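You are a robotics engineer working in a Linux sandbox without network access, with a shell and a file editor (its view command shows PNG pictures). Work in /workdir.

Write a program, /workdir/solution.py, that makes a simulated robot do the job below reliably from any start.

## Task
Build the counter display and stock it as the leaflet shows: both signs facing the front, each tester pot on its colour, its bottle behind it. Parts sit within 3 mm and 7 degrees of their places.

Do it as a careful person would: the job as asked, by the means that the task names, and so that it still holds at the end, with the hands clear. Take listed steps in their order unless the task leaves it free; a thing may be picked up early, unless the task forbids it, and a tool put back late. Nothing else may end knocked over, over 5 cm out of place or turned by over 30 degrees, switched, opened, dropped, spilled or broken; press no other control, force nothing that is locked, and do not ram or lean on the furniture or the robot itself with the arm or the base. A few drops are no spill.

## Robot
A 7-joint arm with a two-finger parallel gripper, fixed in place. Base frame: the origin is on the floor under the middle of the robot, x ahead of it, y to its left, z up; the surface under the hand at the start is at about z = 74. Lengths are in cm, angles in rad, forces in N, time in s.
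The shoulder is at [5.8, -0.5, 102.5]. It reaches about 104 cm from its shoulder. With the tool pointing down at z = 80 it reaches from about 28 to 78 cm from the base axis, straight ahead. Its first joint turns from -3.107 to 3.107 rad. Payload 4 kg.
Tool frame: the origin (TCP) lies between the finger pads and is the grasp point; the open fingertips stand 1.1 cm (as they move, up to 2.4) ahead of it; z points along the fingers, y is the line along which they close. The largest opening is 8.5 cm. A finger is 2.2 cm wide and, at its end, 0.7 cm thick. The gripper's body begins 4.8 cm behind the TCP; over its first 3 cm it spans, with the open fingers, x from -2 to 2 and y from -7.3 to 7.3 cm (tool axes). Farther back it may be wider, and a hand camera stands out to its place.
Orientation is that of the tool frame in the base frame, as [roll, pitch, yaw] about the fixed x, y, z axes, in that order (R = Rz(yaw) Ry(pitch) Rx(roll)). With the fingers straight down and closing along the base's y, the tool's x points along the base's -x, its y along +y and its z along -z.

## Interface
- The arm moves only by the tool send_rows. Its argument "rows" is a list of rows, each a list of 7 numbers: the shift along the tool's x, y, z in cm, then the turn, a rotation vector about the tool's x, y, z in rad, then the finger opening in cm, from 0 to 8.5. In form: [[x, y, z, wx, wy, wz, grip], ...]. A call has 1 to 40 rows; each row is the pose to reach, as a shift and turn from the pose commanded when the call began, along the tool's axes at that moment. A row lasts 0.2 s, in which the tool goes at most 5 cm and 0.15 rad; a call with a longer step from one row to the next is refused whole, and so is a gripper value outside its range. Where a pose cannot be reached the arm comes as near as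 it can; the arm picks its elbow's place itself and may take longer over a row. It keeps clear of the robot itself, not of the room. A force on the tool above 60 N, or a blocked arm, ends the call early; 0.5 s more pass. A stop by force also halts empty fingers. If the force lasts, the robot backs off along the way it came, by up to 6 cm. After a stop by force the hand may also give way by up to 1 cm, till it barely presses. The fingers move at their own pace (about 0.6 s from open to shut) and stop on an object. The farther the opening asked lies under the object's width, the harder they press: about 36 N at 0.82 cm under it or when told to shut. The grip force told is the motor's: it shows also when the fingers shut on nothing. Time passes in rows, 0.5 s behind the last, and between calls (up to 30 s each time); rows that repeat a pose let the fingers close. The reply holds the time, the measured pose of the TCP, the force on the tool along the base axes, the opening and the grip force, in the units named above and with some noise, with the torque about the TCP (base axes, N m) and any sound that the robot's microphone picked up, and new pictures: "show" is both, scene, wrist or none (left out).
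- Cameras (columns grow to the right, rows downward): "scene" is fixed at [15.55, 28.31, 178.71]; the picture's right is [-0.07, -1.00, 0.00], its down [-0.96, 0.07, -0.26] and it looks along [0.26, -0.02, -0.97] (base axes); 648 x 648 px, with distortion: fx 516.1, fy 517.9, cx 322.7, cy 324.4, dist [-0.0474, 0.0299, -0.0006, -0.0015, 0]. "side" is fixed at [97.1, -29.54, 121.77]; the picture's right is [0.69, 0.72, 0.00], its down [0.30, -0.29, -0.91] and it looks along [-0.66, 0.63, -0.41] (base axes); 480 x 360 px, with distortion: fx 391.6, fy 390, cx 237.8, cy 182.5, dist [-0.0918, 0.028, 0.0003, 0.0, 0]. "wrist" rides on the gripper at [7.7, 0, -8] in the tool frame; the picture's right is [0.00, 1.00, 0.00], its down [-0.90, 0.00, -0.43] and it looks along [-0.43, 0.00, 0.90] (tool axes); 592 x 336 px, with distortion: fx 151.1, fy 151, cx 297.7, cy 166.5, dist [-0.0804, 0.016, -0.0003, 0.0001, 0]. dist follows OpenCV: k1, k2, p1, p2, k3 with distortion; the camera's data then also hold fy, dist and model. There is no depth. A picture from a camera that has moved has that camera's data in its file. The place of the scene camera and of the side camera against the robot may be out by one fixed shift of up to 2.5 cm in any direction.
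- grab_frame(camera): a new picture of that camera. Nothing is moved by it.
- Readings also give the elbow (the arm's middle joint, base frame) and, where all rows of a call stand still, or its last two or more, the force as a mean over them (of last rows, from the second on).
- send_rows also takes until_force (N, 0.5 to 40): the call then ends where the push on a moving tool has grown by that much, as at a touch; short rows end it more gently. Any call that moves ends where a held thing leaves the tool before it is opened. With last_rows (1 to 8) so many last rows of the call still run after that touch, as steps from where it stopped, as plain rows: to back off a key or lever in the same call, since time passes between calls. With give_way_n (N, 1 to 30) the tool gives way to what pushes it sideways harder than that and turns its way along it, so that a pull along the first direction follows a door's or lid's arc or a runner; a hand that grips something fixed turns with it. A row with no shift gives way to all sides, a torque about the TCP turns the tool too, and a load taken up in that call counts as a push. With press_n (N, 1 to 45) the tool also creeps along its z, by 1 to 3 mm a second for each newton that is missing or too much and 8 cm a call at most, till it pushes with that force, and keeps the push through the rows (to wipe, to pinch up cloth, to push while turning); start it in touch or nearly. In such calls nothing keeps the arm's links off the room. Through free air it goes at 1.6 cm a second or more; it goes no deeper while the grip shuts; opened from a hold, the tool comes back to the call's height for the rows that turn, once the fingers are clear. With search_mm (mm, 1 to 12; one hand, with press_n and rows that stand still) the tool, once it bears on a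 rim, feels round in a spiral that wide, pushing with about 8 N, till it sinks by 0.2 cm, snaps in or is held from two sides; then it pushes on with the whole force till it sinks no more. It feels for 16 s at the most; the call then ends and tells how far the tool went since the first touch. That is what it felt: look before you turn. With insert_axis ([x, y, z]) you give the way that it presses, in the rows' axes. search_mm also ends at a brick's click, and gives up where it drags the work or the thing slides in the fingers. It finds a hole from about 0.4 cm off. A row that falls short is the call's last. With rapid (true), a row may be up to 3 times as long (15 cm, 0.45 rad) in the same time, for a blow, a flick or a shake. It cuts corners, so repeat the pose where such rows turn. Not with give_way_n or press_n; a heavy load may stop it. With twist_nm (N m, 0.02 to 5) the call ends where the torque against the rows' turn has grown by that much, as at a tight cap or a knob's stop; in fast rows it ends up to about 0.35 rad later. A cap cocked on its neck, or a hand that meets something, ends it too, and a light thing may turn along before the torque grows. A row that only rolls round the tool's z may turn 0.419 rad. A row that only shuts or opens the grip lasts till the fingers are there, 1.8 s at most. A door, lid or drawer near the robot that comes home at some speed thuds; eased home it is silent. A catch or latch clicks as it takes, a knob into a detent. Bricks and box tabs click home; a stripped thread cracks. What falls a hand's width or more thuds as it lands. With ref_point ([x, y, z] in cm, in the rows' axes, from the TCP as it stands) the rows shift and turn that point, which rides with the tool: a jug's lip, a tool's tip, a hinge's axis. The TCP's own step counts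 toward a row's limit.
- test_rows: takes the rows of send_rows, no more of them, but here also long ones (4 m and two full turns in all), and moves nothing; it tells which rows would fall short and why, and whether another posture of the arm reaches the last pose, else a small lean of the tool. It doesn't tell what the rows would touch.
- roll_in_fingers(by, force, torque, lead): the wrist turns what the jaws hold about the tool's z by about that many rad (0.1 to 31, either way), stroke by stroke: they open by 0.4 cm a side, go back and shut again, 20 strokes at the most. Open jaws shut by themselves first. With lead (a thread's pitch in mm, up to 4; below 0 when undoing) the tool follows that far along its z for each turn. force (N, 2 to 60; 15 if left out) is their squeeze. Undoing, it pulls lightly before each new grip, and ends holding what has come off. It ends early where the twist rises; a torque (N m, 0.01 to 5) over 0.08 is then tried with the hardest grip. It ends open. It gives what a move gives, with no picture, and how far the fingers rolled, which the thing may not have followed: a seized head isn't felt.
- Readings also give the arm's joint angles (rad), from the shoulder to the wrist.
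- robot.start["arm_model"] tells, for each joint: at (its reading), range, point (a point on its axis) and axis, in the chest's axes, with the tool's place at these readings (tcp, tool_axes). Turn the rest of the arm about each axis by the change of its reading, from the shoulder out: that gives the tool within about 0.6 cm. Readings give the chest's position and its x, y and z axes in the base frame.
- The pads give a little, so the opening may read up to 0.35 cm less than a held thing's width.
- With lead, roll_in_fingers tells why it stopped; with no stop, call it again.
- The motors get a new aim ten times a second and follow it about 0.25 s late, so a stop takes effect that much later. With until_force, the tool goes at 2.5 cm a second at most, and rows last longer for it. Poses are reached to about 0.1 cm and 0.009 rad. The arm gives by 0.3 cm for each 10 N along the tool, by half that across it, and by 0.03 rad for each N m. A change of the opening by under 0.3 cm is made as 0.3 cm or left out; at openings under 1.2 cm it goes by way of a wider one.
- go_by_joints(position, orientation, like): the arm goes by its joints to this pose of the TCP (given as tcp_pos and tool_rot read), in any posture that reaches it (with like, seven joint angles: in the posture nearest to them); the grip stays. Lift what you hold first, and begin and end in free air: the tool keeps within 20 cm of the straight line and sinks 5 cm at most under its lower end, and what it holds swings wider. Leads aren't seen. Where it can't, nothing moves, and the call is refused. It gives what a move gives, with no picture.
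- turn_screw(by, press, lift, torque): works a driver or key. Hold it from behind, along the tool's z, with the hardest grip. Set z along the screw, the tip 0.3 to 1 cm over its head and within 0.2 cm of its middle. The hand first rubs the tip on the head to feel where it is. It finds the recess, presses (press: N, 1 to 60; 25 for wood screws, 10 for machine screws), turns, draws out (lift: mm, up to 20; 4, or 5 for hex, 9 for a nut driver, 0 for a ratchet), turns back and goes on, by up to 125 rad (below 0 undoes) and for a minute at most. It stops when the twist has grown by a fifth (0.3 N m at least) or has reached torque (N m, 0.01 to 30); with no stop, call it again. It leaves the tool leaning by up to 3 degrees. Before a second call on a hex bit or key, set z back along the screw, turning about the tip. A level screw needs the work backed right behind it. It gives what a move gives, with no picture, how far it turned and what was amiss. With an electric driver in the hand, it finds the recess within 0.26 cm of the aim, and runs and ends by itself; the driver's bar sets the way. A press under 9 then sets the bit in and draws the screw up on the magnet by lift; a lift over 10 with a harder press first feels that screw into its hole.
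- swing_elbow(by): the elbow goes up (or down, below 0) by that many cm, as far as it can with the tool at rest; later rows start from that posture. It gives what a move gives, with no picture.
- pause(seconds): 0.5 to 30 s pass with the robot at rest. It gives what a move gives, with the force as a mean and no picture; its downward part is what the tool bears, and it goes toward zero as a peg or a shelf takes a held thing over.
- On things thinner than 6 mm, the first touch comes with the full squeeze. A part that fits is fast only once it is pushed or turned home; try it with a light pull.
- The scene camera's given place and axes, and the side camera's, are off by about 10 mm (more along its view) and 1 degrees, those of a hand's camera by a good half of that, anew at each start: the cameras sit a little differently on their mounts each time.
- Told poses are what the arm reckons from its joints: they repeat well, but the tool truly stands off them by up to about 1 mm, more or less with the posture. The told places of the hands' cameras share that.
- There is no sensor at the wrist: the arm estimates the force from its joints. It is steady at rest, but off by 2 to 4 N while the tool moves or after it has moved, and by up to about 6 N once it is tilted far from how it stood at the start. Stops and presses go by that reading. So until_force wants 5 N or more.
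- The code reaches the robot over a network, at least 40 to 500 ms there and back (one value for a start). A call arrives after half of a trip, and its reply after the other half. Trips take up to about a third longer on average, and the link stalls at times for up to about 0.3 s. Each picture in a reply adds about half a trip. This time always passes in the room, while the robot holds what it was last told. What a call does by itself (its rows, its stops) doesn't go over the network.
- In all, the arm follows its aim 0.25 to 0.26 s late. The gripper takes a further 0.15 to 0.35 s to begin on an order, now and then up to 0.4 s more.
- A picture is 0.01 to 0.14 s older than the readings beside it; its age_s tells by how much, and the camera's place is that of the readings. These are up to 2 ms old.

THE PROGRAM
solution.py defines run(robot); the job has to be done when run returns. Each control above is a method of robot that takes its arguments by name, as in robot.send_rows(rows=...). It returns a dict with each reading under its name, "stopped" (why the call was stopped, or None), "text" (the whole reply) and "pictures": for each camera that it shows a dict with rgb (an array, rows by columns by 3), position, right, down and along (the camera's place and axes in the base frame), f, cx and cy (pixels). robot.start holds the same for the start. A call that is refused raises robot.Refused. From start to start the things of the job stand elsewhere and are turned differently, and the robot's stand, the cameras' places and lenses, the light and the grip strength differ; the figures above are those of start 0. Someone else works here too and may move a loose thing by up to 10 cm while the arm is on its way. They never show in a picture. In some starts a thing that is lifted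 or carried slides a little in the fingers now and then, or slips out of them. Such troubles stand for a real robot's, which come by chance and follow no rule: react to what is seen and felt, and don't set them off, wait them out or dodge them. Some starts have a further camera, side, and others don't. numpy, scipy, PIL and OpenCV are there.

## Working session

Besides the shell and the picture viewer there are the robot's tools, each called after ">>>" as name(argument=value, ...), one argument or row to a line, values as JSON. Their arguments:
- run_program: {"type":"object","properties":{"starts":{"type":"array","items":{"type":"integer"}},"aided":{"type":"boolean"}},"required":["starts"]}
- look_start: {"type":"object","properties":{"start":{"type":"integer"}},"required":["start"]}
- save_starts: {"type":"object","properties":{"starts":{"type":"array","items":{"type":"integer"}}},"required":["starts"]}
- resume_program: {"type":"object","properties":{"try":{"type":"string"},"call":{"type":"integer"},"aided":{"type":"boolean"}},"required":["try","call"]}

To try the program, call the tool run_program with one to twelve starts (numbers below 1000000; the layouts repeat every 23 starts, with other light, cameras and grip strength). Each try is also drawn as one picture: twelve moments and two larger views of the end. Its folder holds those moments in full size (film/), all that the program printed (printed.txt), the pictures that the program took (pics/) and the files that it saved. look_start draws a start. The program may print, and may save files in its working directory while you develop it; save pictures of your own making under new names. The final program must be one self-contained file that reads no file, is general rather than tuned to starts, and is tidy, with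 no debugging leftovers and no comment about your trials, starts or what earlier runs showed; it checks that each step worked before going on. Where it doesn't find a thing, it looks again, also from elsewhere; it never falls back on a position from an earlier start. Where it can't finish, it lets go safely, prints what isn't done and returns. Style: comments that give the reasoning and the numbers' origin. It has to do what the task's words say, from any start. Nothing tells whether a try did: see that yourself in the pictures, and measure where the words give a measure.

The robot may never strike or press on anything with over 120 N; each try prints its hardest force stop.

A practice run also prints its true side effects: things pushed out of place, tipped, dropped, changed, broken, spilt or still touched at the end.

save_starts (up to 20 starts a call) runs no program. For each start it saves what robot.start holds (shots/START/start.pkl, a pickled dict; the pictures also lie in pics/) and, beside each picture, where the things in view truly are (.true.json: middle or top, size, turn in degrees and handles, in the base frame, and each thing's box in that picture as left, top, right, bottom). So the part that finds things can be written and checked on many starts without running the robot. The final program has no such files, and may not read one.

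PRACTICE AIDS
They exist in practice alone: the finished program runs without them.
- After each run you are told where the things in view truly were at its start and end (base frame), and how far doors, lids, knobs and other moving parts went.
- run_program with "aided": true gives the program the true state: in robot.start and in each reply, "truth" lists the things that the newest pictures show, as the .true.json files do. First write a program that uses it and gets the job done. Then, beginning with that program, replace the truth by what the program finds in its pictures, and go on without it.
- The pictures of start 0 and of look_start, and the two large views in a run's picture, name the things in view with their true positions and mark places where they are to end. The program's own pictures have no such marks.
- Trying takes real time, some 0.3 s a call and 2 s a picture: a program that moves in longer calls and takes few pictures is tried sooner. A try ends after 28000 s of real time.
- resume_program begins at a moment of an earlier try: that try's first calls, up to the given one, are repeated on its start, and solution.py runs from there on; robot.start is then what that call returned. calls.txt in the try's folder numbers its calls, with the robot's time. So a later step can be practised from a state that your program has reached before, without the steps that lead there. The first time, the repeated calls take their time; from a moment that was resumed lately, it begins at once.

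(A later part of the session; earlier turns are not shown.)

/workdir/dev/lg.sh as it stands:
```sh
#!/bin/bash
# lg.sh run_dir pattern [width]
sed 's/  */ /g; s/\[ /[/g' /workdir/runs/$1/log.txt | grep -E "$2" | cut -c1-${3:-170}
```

>>> run_program(
  starts=[120,125,129,130,131,132,133,134,135,136],
)

```text
start 120: the program ran to its end; ended at 740 s after 210 calls; force stops 0; side effects: none; picture: runs/030_start120/film.png
truly, at the start (base frame, cm): display base middle [50.1, 37.4, 74.9], turned 136.0 degrees; display side middle [23.3, 53.7, 77.8], turned -45.0 degrees; display side middle [18.0, 48.4, 77.8], turned -45.0 degrees; display step middle [32.2, 50.6, 75.1], turned 45.0 degrees; header board middle [22.4, 60.3, 80.9], turned 45.0 degrees; front sign middle [31.5, 61.9, 76.0], turned 45.0 degrees; tester pot middle [62.7, 11.2, 76.0], turned -46.0 degrees; tester bottle middle [77.2, 14.0, 78.0], turned -46.0 degrees; tester pot middle [76.7, 22.3, 76.0], turned -145.0 degrees; tester bottle middle [63.8, 1.1, 78.0], turned -46.0 degrees; tester pot middle [58.3, 6.9, 76.0], turned -46.0 degrees; tester bottle middle [81.7, 18.3, 78.0], turned -46.0 degrees; tester pot middle [67.2, 15.5, 76.0], turned -46.0 degrees; tester bottle middle [68.3, 5.4, 78.0], turned -46.0 degrees; tester pot middle [71.7, 19.8, 76.0], turned -46.0 degrees; tester bottle middle [72.7, 9.7, 78.0], turned -46.0 degrees
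truly, at the end (base frame, cm): display base middle [50.2, 37.1, 74.9], turned 135.0 degrees; display side middle [38.1, 43.1, 78.0], turned -45.0 degrees; display side middle [56.3, 25.1, 78.0], turned -45.0 degrees; display step middle [47.2, 34.1, 81.0], turned 135.0 degrees; header board middle [45.9, 32.9, 87.0], turned 135.0 degrees; front sign middle [54.7, 41.6, 76.4], turned 135.0 degrees; tester pot middle [58.8, 32.2, 76.6], turned -1.0 degrees; tester bottle middle [54.6, 28.0, 84.5], turned 105.0 degrees; tester pot middle [55.4, 35.6, 76.6], turned 64.0 degrees; tester bottle middle [51.3, 31.4, 84.5], turned -80.0 degrees; tester pot middle [51.9, 39.0, 76.6], turned 78.0 degrees; tester bottle middle [47.9, 34.8, 84.5], turned -148.0 degrees; tester pot middle [48.6, 42.4, 76.6], turned -12.0 degrees; tester bottle middle [44.5, 38.2, 84.5], turned -76.0 degrees; tester pot middle [45.2, 45.8, 76.6], turned 122.0 degrees; tester bottle middle [41.1, 41.5, 84.5], turned 45.0 degrees

start 125: the program ran to its end; ended at 2152 s after 495 calls; force stops 0; side effects: none; picture: runs/030_start125/film.png
truly, at the start (base frame, cm): display base middle [46.7, 34.5, 74.9], turned 26.0 degrees; display side middle [23.3, 53.7, 77.8], turned -45.0 degrees; display side middle [18.0, 48.4, 77.8], turned -45.0 degrees; display step middle [32.2, 50.6, 75.1], turned 45.0 degrees; header board middle [22.4, 60.3, 80.9], turned 45.0 degrees; front sign middle [31.5, 61.9, 76.0], turned 45.0 degrees; tester pot middle [62.0, 11.3, 76.0], turned -27.0 degrees; tester bottle middle [76.3, 14.7, 78.0], turned -47.0 degrees; tester pot middle [75.4, 24.8, 76.0], turned -47.0 degrees; tester bottle middle [62.7, 2.1, 78.0], turned -47.0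 degrees; tester pot middle [57.2, 7.9, 76.0], turned -47.0 degrees; tester bottle middle [80.9, 18.9, 78.0], turned -47.0 degrees; tester pot middle [66.3, 16.3, 76.0], turned -47.0 degrees; tester bottle middle [67.2, 6.3, 78.0], turned -47.0 degrees; tester pot middle [70.9, 20.6, 76.0], turned -47.0 degrees; tester bottle middle [71.8, 10.5, 78.0], turned -47.0 degrees
truly, at the end (base frame, cm): display base middle [46.7, 34.5, 74.9], turned 26.0 degrees; display side middle [33.3, 32.7, 78.0], turned 26.0 degrees; display side middle [56.3, 44.0, 78.0], turned -154.0 degrees; display step middle [44.8, 38.4, 81.0], turned 26.0 degrees; header board middle [44.0, 40.1, 87.0], turned 26.0 degrees; front sign middle [32.1, 50.5, 75.8], turned 45.0 degrees; tester pot middle [39.3, 27.9, 76.6], turned -136.0 degrees; tester bottle middle [36.6, 33.3, 84.5], turned -5.0 degrees; tester pot middle [43.6, 30.0, 76.6], turned 38.0 degrees; tester bottle middle [40.9, 35.5, 84.5], turned -170.0 degrees; tester pot middle [47.8, 32.2, 76.6], turned 15.0 degrees; tester bottle middle [45.3, 37.5, 84.5], turned 11.0 degrees; tester pot middle [52.2, 34.3, 76.6], turned -121.0 degrees; tester bottle middle [49.6, 39.8, 84.5], turned 12.0 degrees; tester pot middle [56.4, 36.4, 76.6], turned 39.0 degrees; tester bottle middle [53.8, 41.8, 84.5], turned 12.0 degrees
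Not done: a front sign is not in its place; its print is not to be seen.

start 129: the program ran to its end; ended at 782 s after 225 calls; force stops 0; side effects: none; picture: runs/030_start129/film.png
truly, at the start (base frame, cm): display base middle [52.2, 34.7, 74.9], turned 152.0 degrees; display side middle [26.9, 57.3, 77.8], turned -45.0 degrees; display side middle [21.6, 52.0, 77.8], turned -45.0 degrees; display step middle [35.7, 54.1, 75.1], turned 45.0 degrees; header board middle [26.0, 63.8, 80.9], turned 45.0 degrees; front sign middle [35.0, 65.4, 76.0], turned 45.0 degrees; tester pot middle [66.0, 15.4, 76.0], turned -45.0 degrees; tester bottle middle [80.4, 18.6, 78.0], turned -45.0 degrees; tester pot middle [79.1, 28.6, 76.0], turned -45.0 degrees; tester bottle middle [67.3, 5.4, 78.0], turned -45.0 degrees; tester pot middle [61.6, 9.5, 76.0], turned -134.0 degrees; tester bottle middle [84.8, 22.9, 78.0], turned -45.0 degrees; tester pot middle [71.4, 19.6, 76.0], turned 161.0 degrees; tester bottle middle [71.6, 9.8, 78.0], turned -45.0 degrees; tester pot middle [74.7, 24.2, 76.0], turned -45.0 degrees; tester bottle middle [76.0, 14.2, 78.0], turned -45.0 degrees
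truly, at the end (base frame, cm): display base middle [52.2, 34.7, 74.9], turned 152.0 degrees; display side middle [38.9, 37.0, 78.0], turned -29.0 degrees; display side middle [61.4, 24.7, 78.0], turned -28.0 degrees; display step middle [50.2, 30.8, 81.0], turned 151.0 degrees; header board middle [49.3, 29.2, 87.0], turned 151.0 degrees; front sign middle [55.2, 40.2, 76.4], turned 151.0 degrees; tester pot middle [61.8, 32.4, 76.6], turned 51.0 degrees; tester bottle middle [59.0, 27.0, 84.5], turned 122.0 degrees; tester pot middle [57.7, 34.7, 76.6], turned 168.0 degrees; tester bottle middle [54.8, 29.3, 84.5], turned 139.0 degrees; tester pot middle [53.4, 36.9, 76.6], turned 75.0 degrees; tester bottle middle [50.7, 31.6, 84.5], turned -149.0 degrees; tester pot middle [49.2, 39.2, 76.6], turned 16.0 degrees; tester bottle middle [46.4, 33.9, 84.5], turned 125.0 degrees; tester pot middle [45.0, 41.5, 76.6], turned -69.0 degrees; tester bottle middle [42.1, 36.3, 84.5], turned -115.0 degrees

start 130: the program ran to its end; ended at 801 s after 216 calls; force stops 0; side effects: none; picture: runs/030_start130/film.png
truly, at the start (base frame, cm): display base middle [41.7, 28.1, 74.9], turned -126.0 degrees; display side middle [15.6, 52.6, 77.8], turned -43.0 degrees; display side middle [10.5, 47.1, 77.8], turned -43.0 degrees; display step middle [24.6, 49.8, 75.1], turned 47.0 degrees; header board middle [14.5, 59.1, 80.9], turned 47.0 degrees; front sign middle [23.4, 61.0, 76.0], turned 47.0 degrees; tester pot middle [54.9, 13.0, 76.0], turned -44.0 degrees; tester bottle middle [69.3, 16.3, 78.0], turned -44.0 degrees; tester pot middle [67.8, 26.3, 76.0], turned -44.0 degrees; tester bottle middle [56.3, 3.0, 78.0], turned -44.0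 degrees; tester pot middle [50.6, 8.5, 76.0], turned -44.0 degrees; tester bottle middle [73.6, 20.8, 78.0], turned -44.0 degrees; tester pot middle [57.8, 18.6, 76.0], turned -32.0 degrees; tester bottle middle [60.6, 7.4, 78.0], turned -44.0 degrees; tester pot middle [63.5, 21.9, 76.0], turned -44.0 degrees; tester bottle middle [64.9, 11.9, 78.0], turned -44.0 degrees
truly, at the end (base frame, cm): display base middle [41.7, 28.1, 74.9], turned -126.0 degrees; display side middle [52.7, 36.0, 78.0], turned 54.0 degrees; display side middle [37.8, 15.2, 78.0], turned -126.0 degrees; display step middle [45.3, 25.6, 81.0], turned -126.0 degrees; header board middle [46.8, 24.6, 87.0], turned -126.0 degrees; front sign middle [36.6, 31.8, 76.4], turned -126.0 degrees; tester pot middle [45.3, 37.4, 76.6], turned 157.0 degrees; tester bottle middle [50.2, 34.0, 84.5], turned 70.0 degrees; tester pot middle [42.5, 33.5, 76.6], turned -111.0 degrees; tester bottle middle [47.4, 30.0, 84.5], turned 72.0 degrees; tester pot middle [39.7, 29.6, 76.6], turned 151.0 degrees; tester bottle middle [44.6, 26.1, 84.5], turned -156.0 degrees; tester pot middle [36.8, 25.8, 76.6], turned 54.0 degrees; tester bottle middle [41.7, 22.2, 84.5], turned -148.0 degrees; tester pot middle [34.0, 21.9, 76.6], turned 165.0 degrees; tester bottle middle [38.9, 18.3, 84.5], turned 133.0 degrees

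start 131: the program ran to its end; ended at 626 s after 199 calls; force stops 0; side effects: none; picture: runs/030_start131/film.png
truly, at the start (base frame, cm): display base middle [52.8, 34.0, 74.9], turned 14.0 degrees; display side middle [26.9, 56.6, 77.8], turned -40.0 degrees; display side middle [22.0, 50.8, 77.8], turned -40.0 degrees; display step middle [35.9, 54.1, 75.1], turned 50.0 degrees; header board middle [25.4, 63.0, 80.9], turned 50.0 degrees; front sign middle [34.3, 65.3, 76.0], turned 50.0 degrees; tester pot middle [66.3, 15.2, 76.0], turned -47.0 degrees; tester bottle middle [80.9, 17.8, 78.0], turned -47.0 degrees; tester pot middle [80.0, 27.9, 76.0], turned -47.0 degrees; tester bottle middle [67.2, 5.2, 78.0], turned -47.0 degrees; tester pot middle [61.8, 11.0, 76.0], turned -47.0 degrees; tester bottle middle [85.4, 22.0, 78.0], turned -47.0 degrees; tester pot middle [70.9, 18.3, 76.0], turned -139.0 degrees; tester bottle middle [71.8, 9.4, 78.0], turned -47.0 degrees; tester pot middle [75.4, 23.7, 76.0], turned -47.0 degrees; tester bottle middle [76.3, 13.6, 78.0], turned -47.0 degrees
truly, at the end (base frame, cm): display base middle [52.8, 34.0, 74.9], turned 14.0 degrees; display side middle [39.4, 35.0, 78.0], turned 14.0 degrees; display side middle [64.2, 41.3, 78.0], turned -166.0 degrees; display step middle [51.8, 38.2, 81.0], turned 14.0 degrees; header board middle [51.4, 39.9, 87.0], turned 14.0 degrees; front sign middle [54.4, 27.9, 76.4], turned 14.0 degrees; tester pot middle [44.2, 29.1, 76.6], turned -2.0 degrees; tester bottle middle [42.8, 34.9, 84.5], turned 0.0 degrees; tester pot middle [48.9, 30.2, 76.6], turned 26.0 degrees; tester bottle middle [47.4, 36.1, 84.5], turned -137.0 degrees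; tester pot middle [53.5, 31.5, 76.6], turned -89.0 degrees; tester bottle middle [52.1, 37.3, 84.5], turned 88.0 degrees; tester pot middle [58.2, 32.6, 76.6], turned -64.0 degrees; tester bottle middle [56.6, 38.5, 84.5], turned -16.0 degrees; tester pot middle [62.8, 33.9, 76.6], turned 30.0 degrees; tester bottle middle [61.3, 39.8, 84.5], turned 0.0 degrees

start 132: the program ran to its end; ended at 720 s after 199 calls; force stops 0; side effects: none; picture: runs/030_start132/film.png
truly, at the start (base frame, cm): display base middle [45.6, 35.4, 74.9], turned -162.0 degrees; display side middle [19.8, 57.3, 77.8], turned -45.0 degrees; display side middle [14.5, 52.0, 77.8], turned -45.0 degrees; display step middle [28.6, 54.1, 75.1], turned 45.0 degrees; header board middle [18.9, 63.8, 80.9], turned 45.0 degrees; front sign middle [27.9, 65.4, 76.0], turned 45.0 degrees; tester pot middle [58.6, 16.2, 76.0], turned -46.0 degrees; tester bottle middle [73.1, 18.9, 78.0], turned -46.0 degrees; tester pot middle [72.1, 29.0, 76.0], turned -46.0 degrees; tester bottle middle [59.6, 6.1, 78.0], turned -46.0 degrees; tester pot middle [54.1, 11.9, 76.0], turned -46.0 degrees; tester bottle middle [77.6, 23.2, 78.0], turned -46.0 degrees; tester pot middle [63.1, 20.4, 76.0], turned -46.0 degrees; tester bottle middle [64.1, 10.4, 78.0], turned -46.0 degrees; tester pot middle [68.5, 22.9, 76.0], turned 157.0 degrees; tester bottle middle [68.6, 14.7, 78.0], turned -46.0 degrees
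truly, at the end (base frame, cm): display base middle [45.6, 35.4, 74.9], turned -162.0 degrees; display side middle [59.1, 35.3, 78.0], turned 18.0 degrees; display side middle [34.8, 27.4, 78.0], turned -162.0 degrees; display step middle [46.9, 31.4, 81.0], turned -162.0 degrees; header board middle [47.4, 29.7, 87.0], turned -162.0 degrees; front sign middle [43.6, 41.4, 76.4], turned -162.0 degrees; tester pot middle [53.9, 40.8, 76.6], turned 47.0 degrees; tester bottle middle [55.8, 35.2, 84.5], turned 151.0 degrees; tester pot middle [49.4, 39.4, 76.6], turned -151.0 degrees; tester bottle middle [51.3, 33.8, 84.5], turned 47.0 degrees; tester pot middle [44.7, 37.9, 76.6], turned 68.0 degrees; tester bottle middle [46.6, 32.2, 84.5], turned -87.0 degrees; tester pot middle [40.2, 36.4, 76.6], turned 62.0 degrees; tester bottle middle [42.1, 30.9, 84.5], turned 36.0 degrees; tester pot middle [35.7, 35.0, 76.6], turned 57.0 degrees; tester bottle middle [37.5, 29.3, 84.5], turned 79.0 degrees

start 133: the program ran to its end; ended at 756 s after 217 calls; force stops 0; side effects: none; picture: runs/030_start133/film.png
truly, at the start (base frame, cm): display base middle [51.9, 28.5, 74.9], turned 37.0 degrees; display side middle [26.5, 50.0, 77.8], turned -45.0 degrees; display side middle [21.1, 44.8, 77.8], turned -45.0 degrees; display step middle [35.3, 46.8, 75.1], turned 45.0 degrees; header board middle [25.6, 56.6, 80.9], turned 45.0 degrees; front sign middle [34.7, 58.1, 76.0], turned 45.0 degrees; tester pot middle [65.7, 7.8, 76.0], turned -55.0 degrees; tester bottle middle [80.0, 12.5, 78.0], turned -45.0 degrees; tester pot middle [78.6, 22.6, 76.0], turned -45.0 degrees; tester bottle middle [67.0, -0.7, 78.0], turned -45.0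 degrees; tester pot middle [61.3, 4.9, 76.0], turned -45.0 degrees; tester bottle middle [84.4, 17.0, 78.0], turned -45.0 degrees; tester pot middle [70.0, 13.7, 76.0], turned -45.0 degrees; tester bottle middle [71.3, 3.7, 78.0], turned -45.0 degrees; tester pot middle [74.3, 18.2, 76.0], turned -45.0 degrees; tester bottle middle [75.7, 8.1, 78.0], turned -45.0 degrees
truly, at the end (base frame, cm): display base middle [52.0, 28.4, 74.9], turned 37.0 degrees; display side middle [39.2, 24.1, 78.0], turned 37.0 degrees; display side middle [59.6, 39.6, 78.0], turned -143.0 degrees; display step middle [49.5, 31.8, 81.0], turned 37.0 degrees; header board middle [48.4, 33.2, 87.0], turned 37.0 degrees; front sign middle [55.8, 23.4, 76.4], turned 37.0 degrees; tester pot middle [46.0, 20.5, 76.6], turned -123.0 degrees; tester bottle middle [42.4, 25.3, 84.5], turned 128.0 degrees; tester pot middle [49.7, 23.4, 76.6], turned 49.0 degrees; tester bottle middle [46.2, 28.2, 84.5], turned -141.0 degrees; tester pot middle [53.5, 26.4, 76.6], turned -136.0 degrees; tester bottle middle [50.1, 31.1, 84.5], turned 113.0 degrees; tester pot middle [57.4, 29.3, 76.6], turned -37.0 degrees; tester bottle middle [53.9, 34.0, 84.5], turned -168.0 degrees; tester pot middle [61.3, 32.1, 76.6], turned 161.0 degrees; tester bottle middle [57.7, 37.0, 84.5], turned 26.0 degrees

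start 134: the program ran to its end; ended at 628 s after 192 calls; force stops 0; side effects: none; picture: runs/030_start134/film.png
truly, at the start (base frame, cm): display base middle [51.1, 32.7, 74.9], turned 41.0 degrees; display side middle [26.9, 50.2, 77.8], turned -45.0 degrees; display side middle [21.6, 44.9, 77.8], turned -45.0 degrees; display step middle [35.7, 47.0, 75.1], turned 45.0 degrees; header board middle [26.0, 56.8, 80.9], turned 45.0 degrees; front sign middle [35.0, 58.3, 76.0], turned 45.0 degrees; tester pot middle [65.1, 8.9, 76.0], turned -45.0 degrees; tester bottle middle [79.5, 12.0, 78.0], turned -45.0 degrees; tester pot middle [78.2, 22.0, 76.0], turned -45.0 degrees; tester bottle middle [66.3, -1.1, 78.0], turned -45.0 degrees; tester pot middle [58.9, 5.3, 76.0], turned -58.0 degrees; tester bottle middle [83.9, 16.4, 78.0], turned -45.0 degrees; tester pot middle [69.4, 13.3, 76.0], turned -45.0 degrees; tester bottle middle [70.7, 3.2, 78.0], turned -45.0 degrees; tester pot middle [73.8, 17.7, 76.0], turned -45.0 degrees; tester bottle middle [75.1, 7.6, 78.0], turned -45.0 degrees
truly, at the end (base frame, cm): display base middle [51.1, 32.7, 74.9], turned 41.0 degrees; display side middle [38.7, 27.5, 78.0], turned 41.0 degrees; display side middle [58.0, 44.4, 78.0], turned -139.0 degrees; display step middle [48.3, 36.0, 81.0], turned 41.0 degrees; header board middle [47.2, 37.4, 87.0], turned 41.0 degrees; front sign middle [55.2, 28.0, 76.4], turned 41.0 degrees; tester pot middle [45.7, 24.5, 76.6], turned -137.0 degrees; tester bottle middle [41.7, 29.0, 84.5], turned 11.0 degrees; tester pot middle [49.2, 27.7, 76.6], turned 72.0 degrees; tester bottle middle [45.3, 32.2, 84.5], turned 15.0 degrees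; tester pot middle [52.8, 30.7, 76.6], turned -175.0 degrees; tester bottle middle [49.0, 35.3, 84.5], turned 27.0 degrees; tester pot middle [56.6, 33.9, 76.6], turned 75.0 degrees; tester bottle middle [52.6, 38.5, 84.5], turned -164.0 degrees; tester pot middle [60.1, 37.0, 76.6], turned -31.0 degrees; tester bottle middle [56.2, 41.7, 84.5], turned 29.0 degrees

start 135: the program ran to its end; ended at 701 s after 203 calls; force stops 0; side effects: none; picture: runs/030_start135/film.png
truly, at the start (base frame, cm): display base middle [43.2, 40.1, 74.9], turned 30.0 degrees; display side middle [23.3, 60.8, 77.8], turned -45.0 degrees; display side middle [18.0, 55.5, 77.8], turned -45.0 degrees; display step middle [32.2, 57.6, 75.1], turned 45.0 degrees; header board middle [22.4, 67.4, 80.9], turned 45.0 degrees; front sign middle [31.5, 68.9, 76.0], turned 45.0 degrees; tester pot middle [61.3, 19.5, 76.0], turned -47.0 degrees; tester bottle middle [75.9, 22.2, 78.0], turned -47.0 degrees; tester pot middle [74.9, 32.3, 76.0], turned -47.0 degrees; tester bottle middle [62.3, 9.4, 78.0], turned -47.0 degrees; tester pot middle [56.8, 15.3, 76.0], turned -47.0 degrees; tester bottle middle [80.4, 26.4, 78.0], turned -47.0 degrees; tester pot middle [65.9, 23.8, 76.0], turned -47.0 degrees; tester bottle middle [66.8, 13.7, 78.0], turned -47.0 degrees; tester pot middle [70.4, 28.0, 76.0], turned -47.0 degrees; tester bottle middle [71.3, 17.9, 78.0], turned -47.0 degrees
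truly, at the end (base frame, cm): display base middle [43.2, 40.1, 74.9], turned 30.0 degrees; display side middle [52.2, 50.3, 78.0], turned -150.0 degrees; display side middle [30.1, 37.4, 78.0], turned -150.0 degrees; display step middle [41.1, 43.9, 81.0], turned 30.0 degrees; header board middle [40.2, 45.4, 87.0], turned 30.0 degrees; front sign middle [46.5, 34.7, 76.4], turned 31.0 degrees; tester pot middle [36.2, 33.1, 76.6], turned -121.0 degrees; tester bottle middle [33.3, 38.2, 84.5], turned 1.0 degrees; tester pot middle [40.4, 35.4, 76.6], turned 43.0 degrees; tester bottle middle [37.5, 40.7, 84.5], turned -119.0 degrees; tester pot middle [44.6, 37.9, 76.6], turned -135.0 degrees; tester bottle middle [41.7, 43.1, 84.5], turned 105.0 degrees; tester pot middle [48.7, 40.2, 76.6], turned -136.0 degrees; tester bottle middle [45.8, 45.5, 84.5], turned -131.0 degrees; tester pot middle [52.9, 42.7, 76.6], turned -176.0 degrees; tester bottle middle [49.9, 47.9, 84.5], turned 3.0 degrees

start 136: the program ran to its end; ended at 905 s after 234 calls; force stops 0; side effects: none; picture: runs/030_start136/film.png
truly, at the start (base frame, cm): display base middle [49.4, 26.8, 74.9], turned -56.0 degrees; display side middle [23.3, 46.7, 77.8], turned -45.0 degrees; display side middle [18.0, 41.4, 77.8], turned -45.0 degrees; display step middle [32.2, 43.5, 75.1], turned 45.0 degrees; header board middle [22.4, 53.2, 80.9], turned 45.0 degrees; front sign middle [31.5, 54.8, 76.0], turned 45.0 degrees; tester pot middle [61.5, 5.4, 76.0], turned -45.0 degrees; tester bottle middle [75.9, 8.5, 78.0], turned -45.0 degrees; tester pot middle [74.7, 18.5, 76.0], turned -45.0 degrees; tester bottle middle [62.8, -4.7, 78.0], turned -45.0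 degrees; tester pot middle [57.1, 1.0, 76.0], turned -45.0 degrees; tester bottle middle [80.3, 12.9, 78.0], turned -45.0 degrees; tester pot middle [66.9, 8.0, 76.0], turned 158.0 degrees; tester bottle middle [67.2, -0.3, 78.0], turned -45.0 degrees; tester pot middle [70.3, 14.1, 76.0], turned -45.0 degrees; tester bottle middle [71.6, 4.1, 78.0], turned -45.0 degrees
truly, at the end (base frame, cm): display base middle [49.4, 26.7, 74.9], turned -56.0 degrees; display side middle [46.0, 39.8, 78.0], turned -56.0 degrees; display side middle [60.1, 18.4, 78.0], turned -57.0 degrees; display step middle [53.0, 29.1, 81.0], turned -57.0 degrees; header board middle [54.6, 30.1, 87.0], turned -57.0 degrees; front sign middle [44.2, 23.3, 76.4], turned -56.0 degrees; tester pot middle [42.0, 33.4, 76.6], turned 123.0 degrees; tester bottle middle [47.0, 36.7, 84.5], turned -100.0 degrees; tester pot middle [44.6, 29.2, 76.6], turned -45.0 degrees; tester bottle middle [49.7, 32.7, 84.5], turned -118.0 degrees; tester pot middle [47.3, 25.3, 76.6], turned -133.0 degrees; tester bottle middle [52.3, 28.6, 84.5], turned -88.0 degrees; tester pot middle [49.9, 21.3, 76.6], turned 27.0 degrees; tester bottle middle [54.9, 24.6, 84.5], turned -54.0 degrees; tester pot middle [52.5, 17.2, 76.6], turned -23.0 degrees; tester bottle middle [57.6, 20.7, 84.5], turned -105.0 degrees
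```

```bash
cd /workdir/dev; ./lg.sh 030_start125 '===== front|TROUBLE|STAGE|SWUNG|DRAG|spot front|print|fit front|view|closed|bite' 130 | awk '/===== front/{f=1} f' | head -62 | tr '\n' '|' | sed 's/| view/ v/g' | tr '|' '\n'; for s in 120 129 130 131 132 133 134 135 136; do echo "--- $s" $(./lg.sh 030_start$s 'TROUBLE|STAGE|DRAG|DRAW|SETTLE|HOST|RIGHT|SEARCHED' 75 | head -6); done
```

```text
===== front sign v 82
fit front sign sup 0.883 110 d [-0.065 -0.244 0.001 -0.033 -0. -0.009] 
print True True v 83
fit front sign sup 0.997 44 d [-0.071 -0.057 -0.003 0.013 -0. 0.005]  v 84
bite 0.8 0.732
fit front sign sup 0.993 32 d [-0.051 -0.035 -0.001 -0.006 0. -0.003] 
fit front sign sup 0.913 186 d [0.079 0.013 0.064 -0.003 0. 0.002] 
closed 0.4 22.3 v 85 v 86 v 87 v 88 v 89
fit front sign sup 0.0 0 d [0. -0. 0. 0. 0. -0.] 
print False False v 90
fit front sign sup 0.888 111 d [0.007 -0.134 -0.011 -0.036 -0. 0.008] 
print True True
STAGE front sign 1.444 takes 9 w 0.4 bite 0.799 lean [-0. -0.043] 0.068 tilt 4.617 0.0 v 91
fit front sign sup 0.982 45 d [-0.075 0.027 0.003 -0.004 0. -0.007]  v 92
bite 0.799 0.744
fit front sign sup 0.936 55 d [0.042 -0.022 -0.011 -0.009 -0. -0.002] 
fit front sign sup 0.922 212 d [0.002 -0.014 -0.02 -0.004 -0.001 0.002] 
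closed 0.4 22.2 v 93 v 94 v 95 v 96 v 97 v 98
spot front sign [(1.28, 0.91, 2, 239), (1.19, 0.92, 1, 407), (1.18, 0.81, 1, 267)]  v 99
fit front sign sup 0.0 0 d [-0. 0. 0. 0. 0. -0.] 
print False False v 100
fit front sign sup 0.645 110 d [0.008 -0.047 0.004 -0.009 0. -0. ] 
print True False
TROUBLE front sign its print is not to be seen [31.18 52.25 85.84]  v 101 v 102 v 103 v 104
spot front sign [(1.26, 0.91, 2, 238), (1.17, 0.91, 0, 403), (1.16, 0.81, 1, 267)]  v 105
fit front sign sup 0.0 0 d [0. 0. 0. 0. -0. -0.] 
print False False v 106
fit front sign sup 0.641 110 d [-0.014 -0.085 0.009 -0.012 -0. -0.004] 
print True False
TROUBLE front sign its print is not to be seen [31.15 52.31 85.78]  v 107 v 108 v 109 v 110
spot front sign [(1.27, 0.9, 2, 239), (1.2, 0.91, 0, 401), (1.18, 0.82, 0, 274)]  v 111
fit front sign sup 0.0 0 d [-0. 0. 0. 0. 0. 0.] 
--- 120 SEARCHED -0.037 [-0.088 0.059] SEARCHED -0.239 [-0.394 0.022]
--- 129 TROUBLE pot it is not where it was [66.31 15.49 84.55] RIGHT RIGHT
--- 130 SEARCHED -0.026 [0.376 0.05 ] TROUBLE pot it is not between the fingers [55.13 13.29 78.3 ]
--- 131 SEARCHED -0.023 [0.561 0.068] RIGHT
--- 132
--- 133 SEARCHED -0.148 [-0.035 -0.004] TROUBLE pot it is not where it was [69.62 13.33 84.41] SEARCHED -0.118 [-0.109 0.124]
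--- 134 RIGHT
--- 135 SEARCHED -0.068 [-0.053 -0.029] TROUBLE pot it is not where it was [70.28 27.65 84.48]
--- 136 SEARCHED -0.033 [0.257 -0.017] TROUBLE bottle stopped in row 6: the held thing left the tool; the commande RIGHT
```

```bash
cd /workdir/dev; ls; wc -l p*.py; ./lg.sh 030_start125 'SEAT|ASKEW|DOWN|FELT|TROUBLE|FACE|face|RESCUE|rescue' 200 | tail -60
```

```text
ba0.pkl
ba0.py
ba1.py
build.sh
cal.pkl
chk.py
ed.py
explore0.pkl
final_021.py
final_028.py
lg.sh
lib0.py
old_p1.txt
old_p2.txt
old_p4.txt
old_p5.txt
p0_debug.py
p0_head.py
p1_geom.py
p2_vision.py
p3_arm.py
p4_bench.py
p5_job.py
seg.sh
sets.pkl
sol_013.py
t_bench.py
t_cal.py
t_cal2.py
t_cal3.py
t_cal4.py
t_common.py
t_det.py
t_ex0.py
t_g.py
t_geo.py
t_go.py
t_h2.py
t_hand.py
t_hd.py
t_hold.py
t_leaf.py
t_leaf2.py
t_leaf3.py
t_moved.py
t_ov.py
t_over.py
t_pics.py
t_plan.py
t_plan2.py
t_plan3.py
t_r2.py
t_r3.py
t_resc.py
t_run.py
t_seat.py
t_seat2.py
t_sets.py
t_side.py
t_sign.py
t_slide.py
t_spot.py
t_surv.py
t_sv.py
t_teal.py
t_top.py
t_tr.py
t_x.py
v0.py
v21_p1_geom.txt
v21_p2_vision.txt
v21_p3_arm.txt
v21_p4_bench.txt
v21_p5_job.txt
v23_p1_geom.txt
v23_p2_vision.txt
v23_p3_arm.txt
v23_p4_bench.txt
v23_p5_job.txt
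v27_p1_geom.txt
v27_p2_vision.txt
v27_p3_arm.txt
v27_p4_bench.txt
v27_p5_job.txt
v28_p1_geom.txt
v28_p2_vision.txt
v28_p3_arm.txt
v28_p4_bench.txt
v28_p5_job.txt
x_askew.py
x_drop.py
x_limit.py
x_sign.py
    43 p0_debug.py
     9 p0_head.py
   277 p1_geom.py
   271 p2_vision.py
   146 p3_arm.py
   433 p4_bench.py
   696 p5_job.py
  1875 total
SEAT bottle 0.812 127 0.069 
SEAT pot 0.719 115 0.181 
SEAT pot 0.877 113 0.206 
SEAT pot 0.776 116 0.261 
SEAT pot 0.618 112 0.255 
SEAT pot 0.709 116 0.218 
TROUBLE front sign its print is not to be seen [31.15 52.38 85.74] 
TROUBLE front sign its print is not to be seen [31.12 52.33 85.62] 
TROUBLE front sign its print is not to be seen [31.05 52.31 85.79] 
TROUBLE front sign its print is not to be seen [31.2 52.37 85.75] 
TROUBLE front sign its print is not to be seen [31.18 52.31 85.78] 
TROUBLE front sign its print is not to be seen [31.2 52.32 85.78] 
TROUBLE front sign its print is not to be seen [31.16 52.23 85.76] 
TROUBLE front sign its print is not to be seen [31.15 52.41 85.66] 
TROUBLE front sign its print is not to be seen [31.14 52.29 85.78] 
TROUBLE front sign its print is not to be seen [31.15 52.27 85.77] 
TROUBLE front sign its print is not to be seen [31.11 52.32 85.76] 
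TROUBLE front sign its print is not to be seen [31.16 52.34 85.7 ] 
SEAT side 0.518 26 0.264 
SEAT side 0.394 26 0.194 
SEAT step 0.714 200 0.275 
SEAT header board 0.762 96 3.121 
ASKEW? 0.509 [-0.451 -0.047 0.478 -0.003 0.049 -0.008] 
SEAT bottle 0.816 104 0.104 
SEAT bottle 0.82 83 0.3 
SEAT bottle 0.881 77 0.195 
SEAT bottle 0.854 103 0.251 
SEAT bottle 0.854 124 0.081 
SEAT pot 0.78 115 0.157 
SEAT pot 0.886 113 0.223 
SEAT pot 0.649 116 0.318 
SEAT pot 0.645 112 0.204 
SEAT pot 0.737 116 0.234 
TROUBLE front sign its print is not to be seen [31.11 52.39 85.66] 
TROUBLE front sign its print is not to be seen [31.12 52.28 85.73] 
TROUBLE front sign its print is not to be seen [31.09 52.33 85.73] 
TROUBLE front sign its print is not to be seen [31.18 52.18 85.73] 
TROUBLE front sign its print is not to be seen [31.1 52.29 85.63] 
TROUBLE front sign its print is not to be seen [31.13 52.37 85.81] 
TROUBLE front sign its print is not to be seen [31.19 52.29 85.79] 
TROUBLE front sign its print is not to be seen [31.16 52.33 85.78] 
TROUBLE front sign its print is not to be seen [31.19 52.25 85.67] 
TROUBLE front sign its print is not to be seen [31.21 52.28 85.76] 
TROUBLE front sign its print is not to be seen [31.07 52.34 85.69] 
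TROUBLE front sign its print is not to be seen [31.14 52.28 85.75] 
SEAT side 0.505 26 0.241 
SEAT side 0.396 26 0.208 
SEAT step 0.751 200 0.331 
SEAT header board 0.751 96 2.992 
ASKEW? 0.531 [-0.46 -0.033 0.462 -0.004 0.049 -0.006] 
SEAT bottle 0.778 103 0.104 
SEAT bottle 0.842 82 0.265 
SEAT bottle 0.906 74 0.06 
SEAT bottle 0.823 103 0.264 
SEAT bottle 0.796 125 0.05 
SEAT pot 0.831 114 0.157 
SEAT pot 0.91 112 0.215 
SEAT pot 0.721 116 0.307 
SEAT pot 0.609 112 0.229 
SEAT pot 0.699 116 0.218 
```

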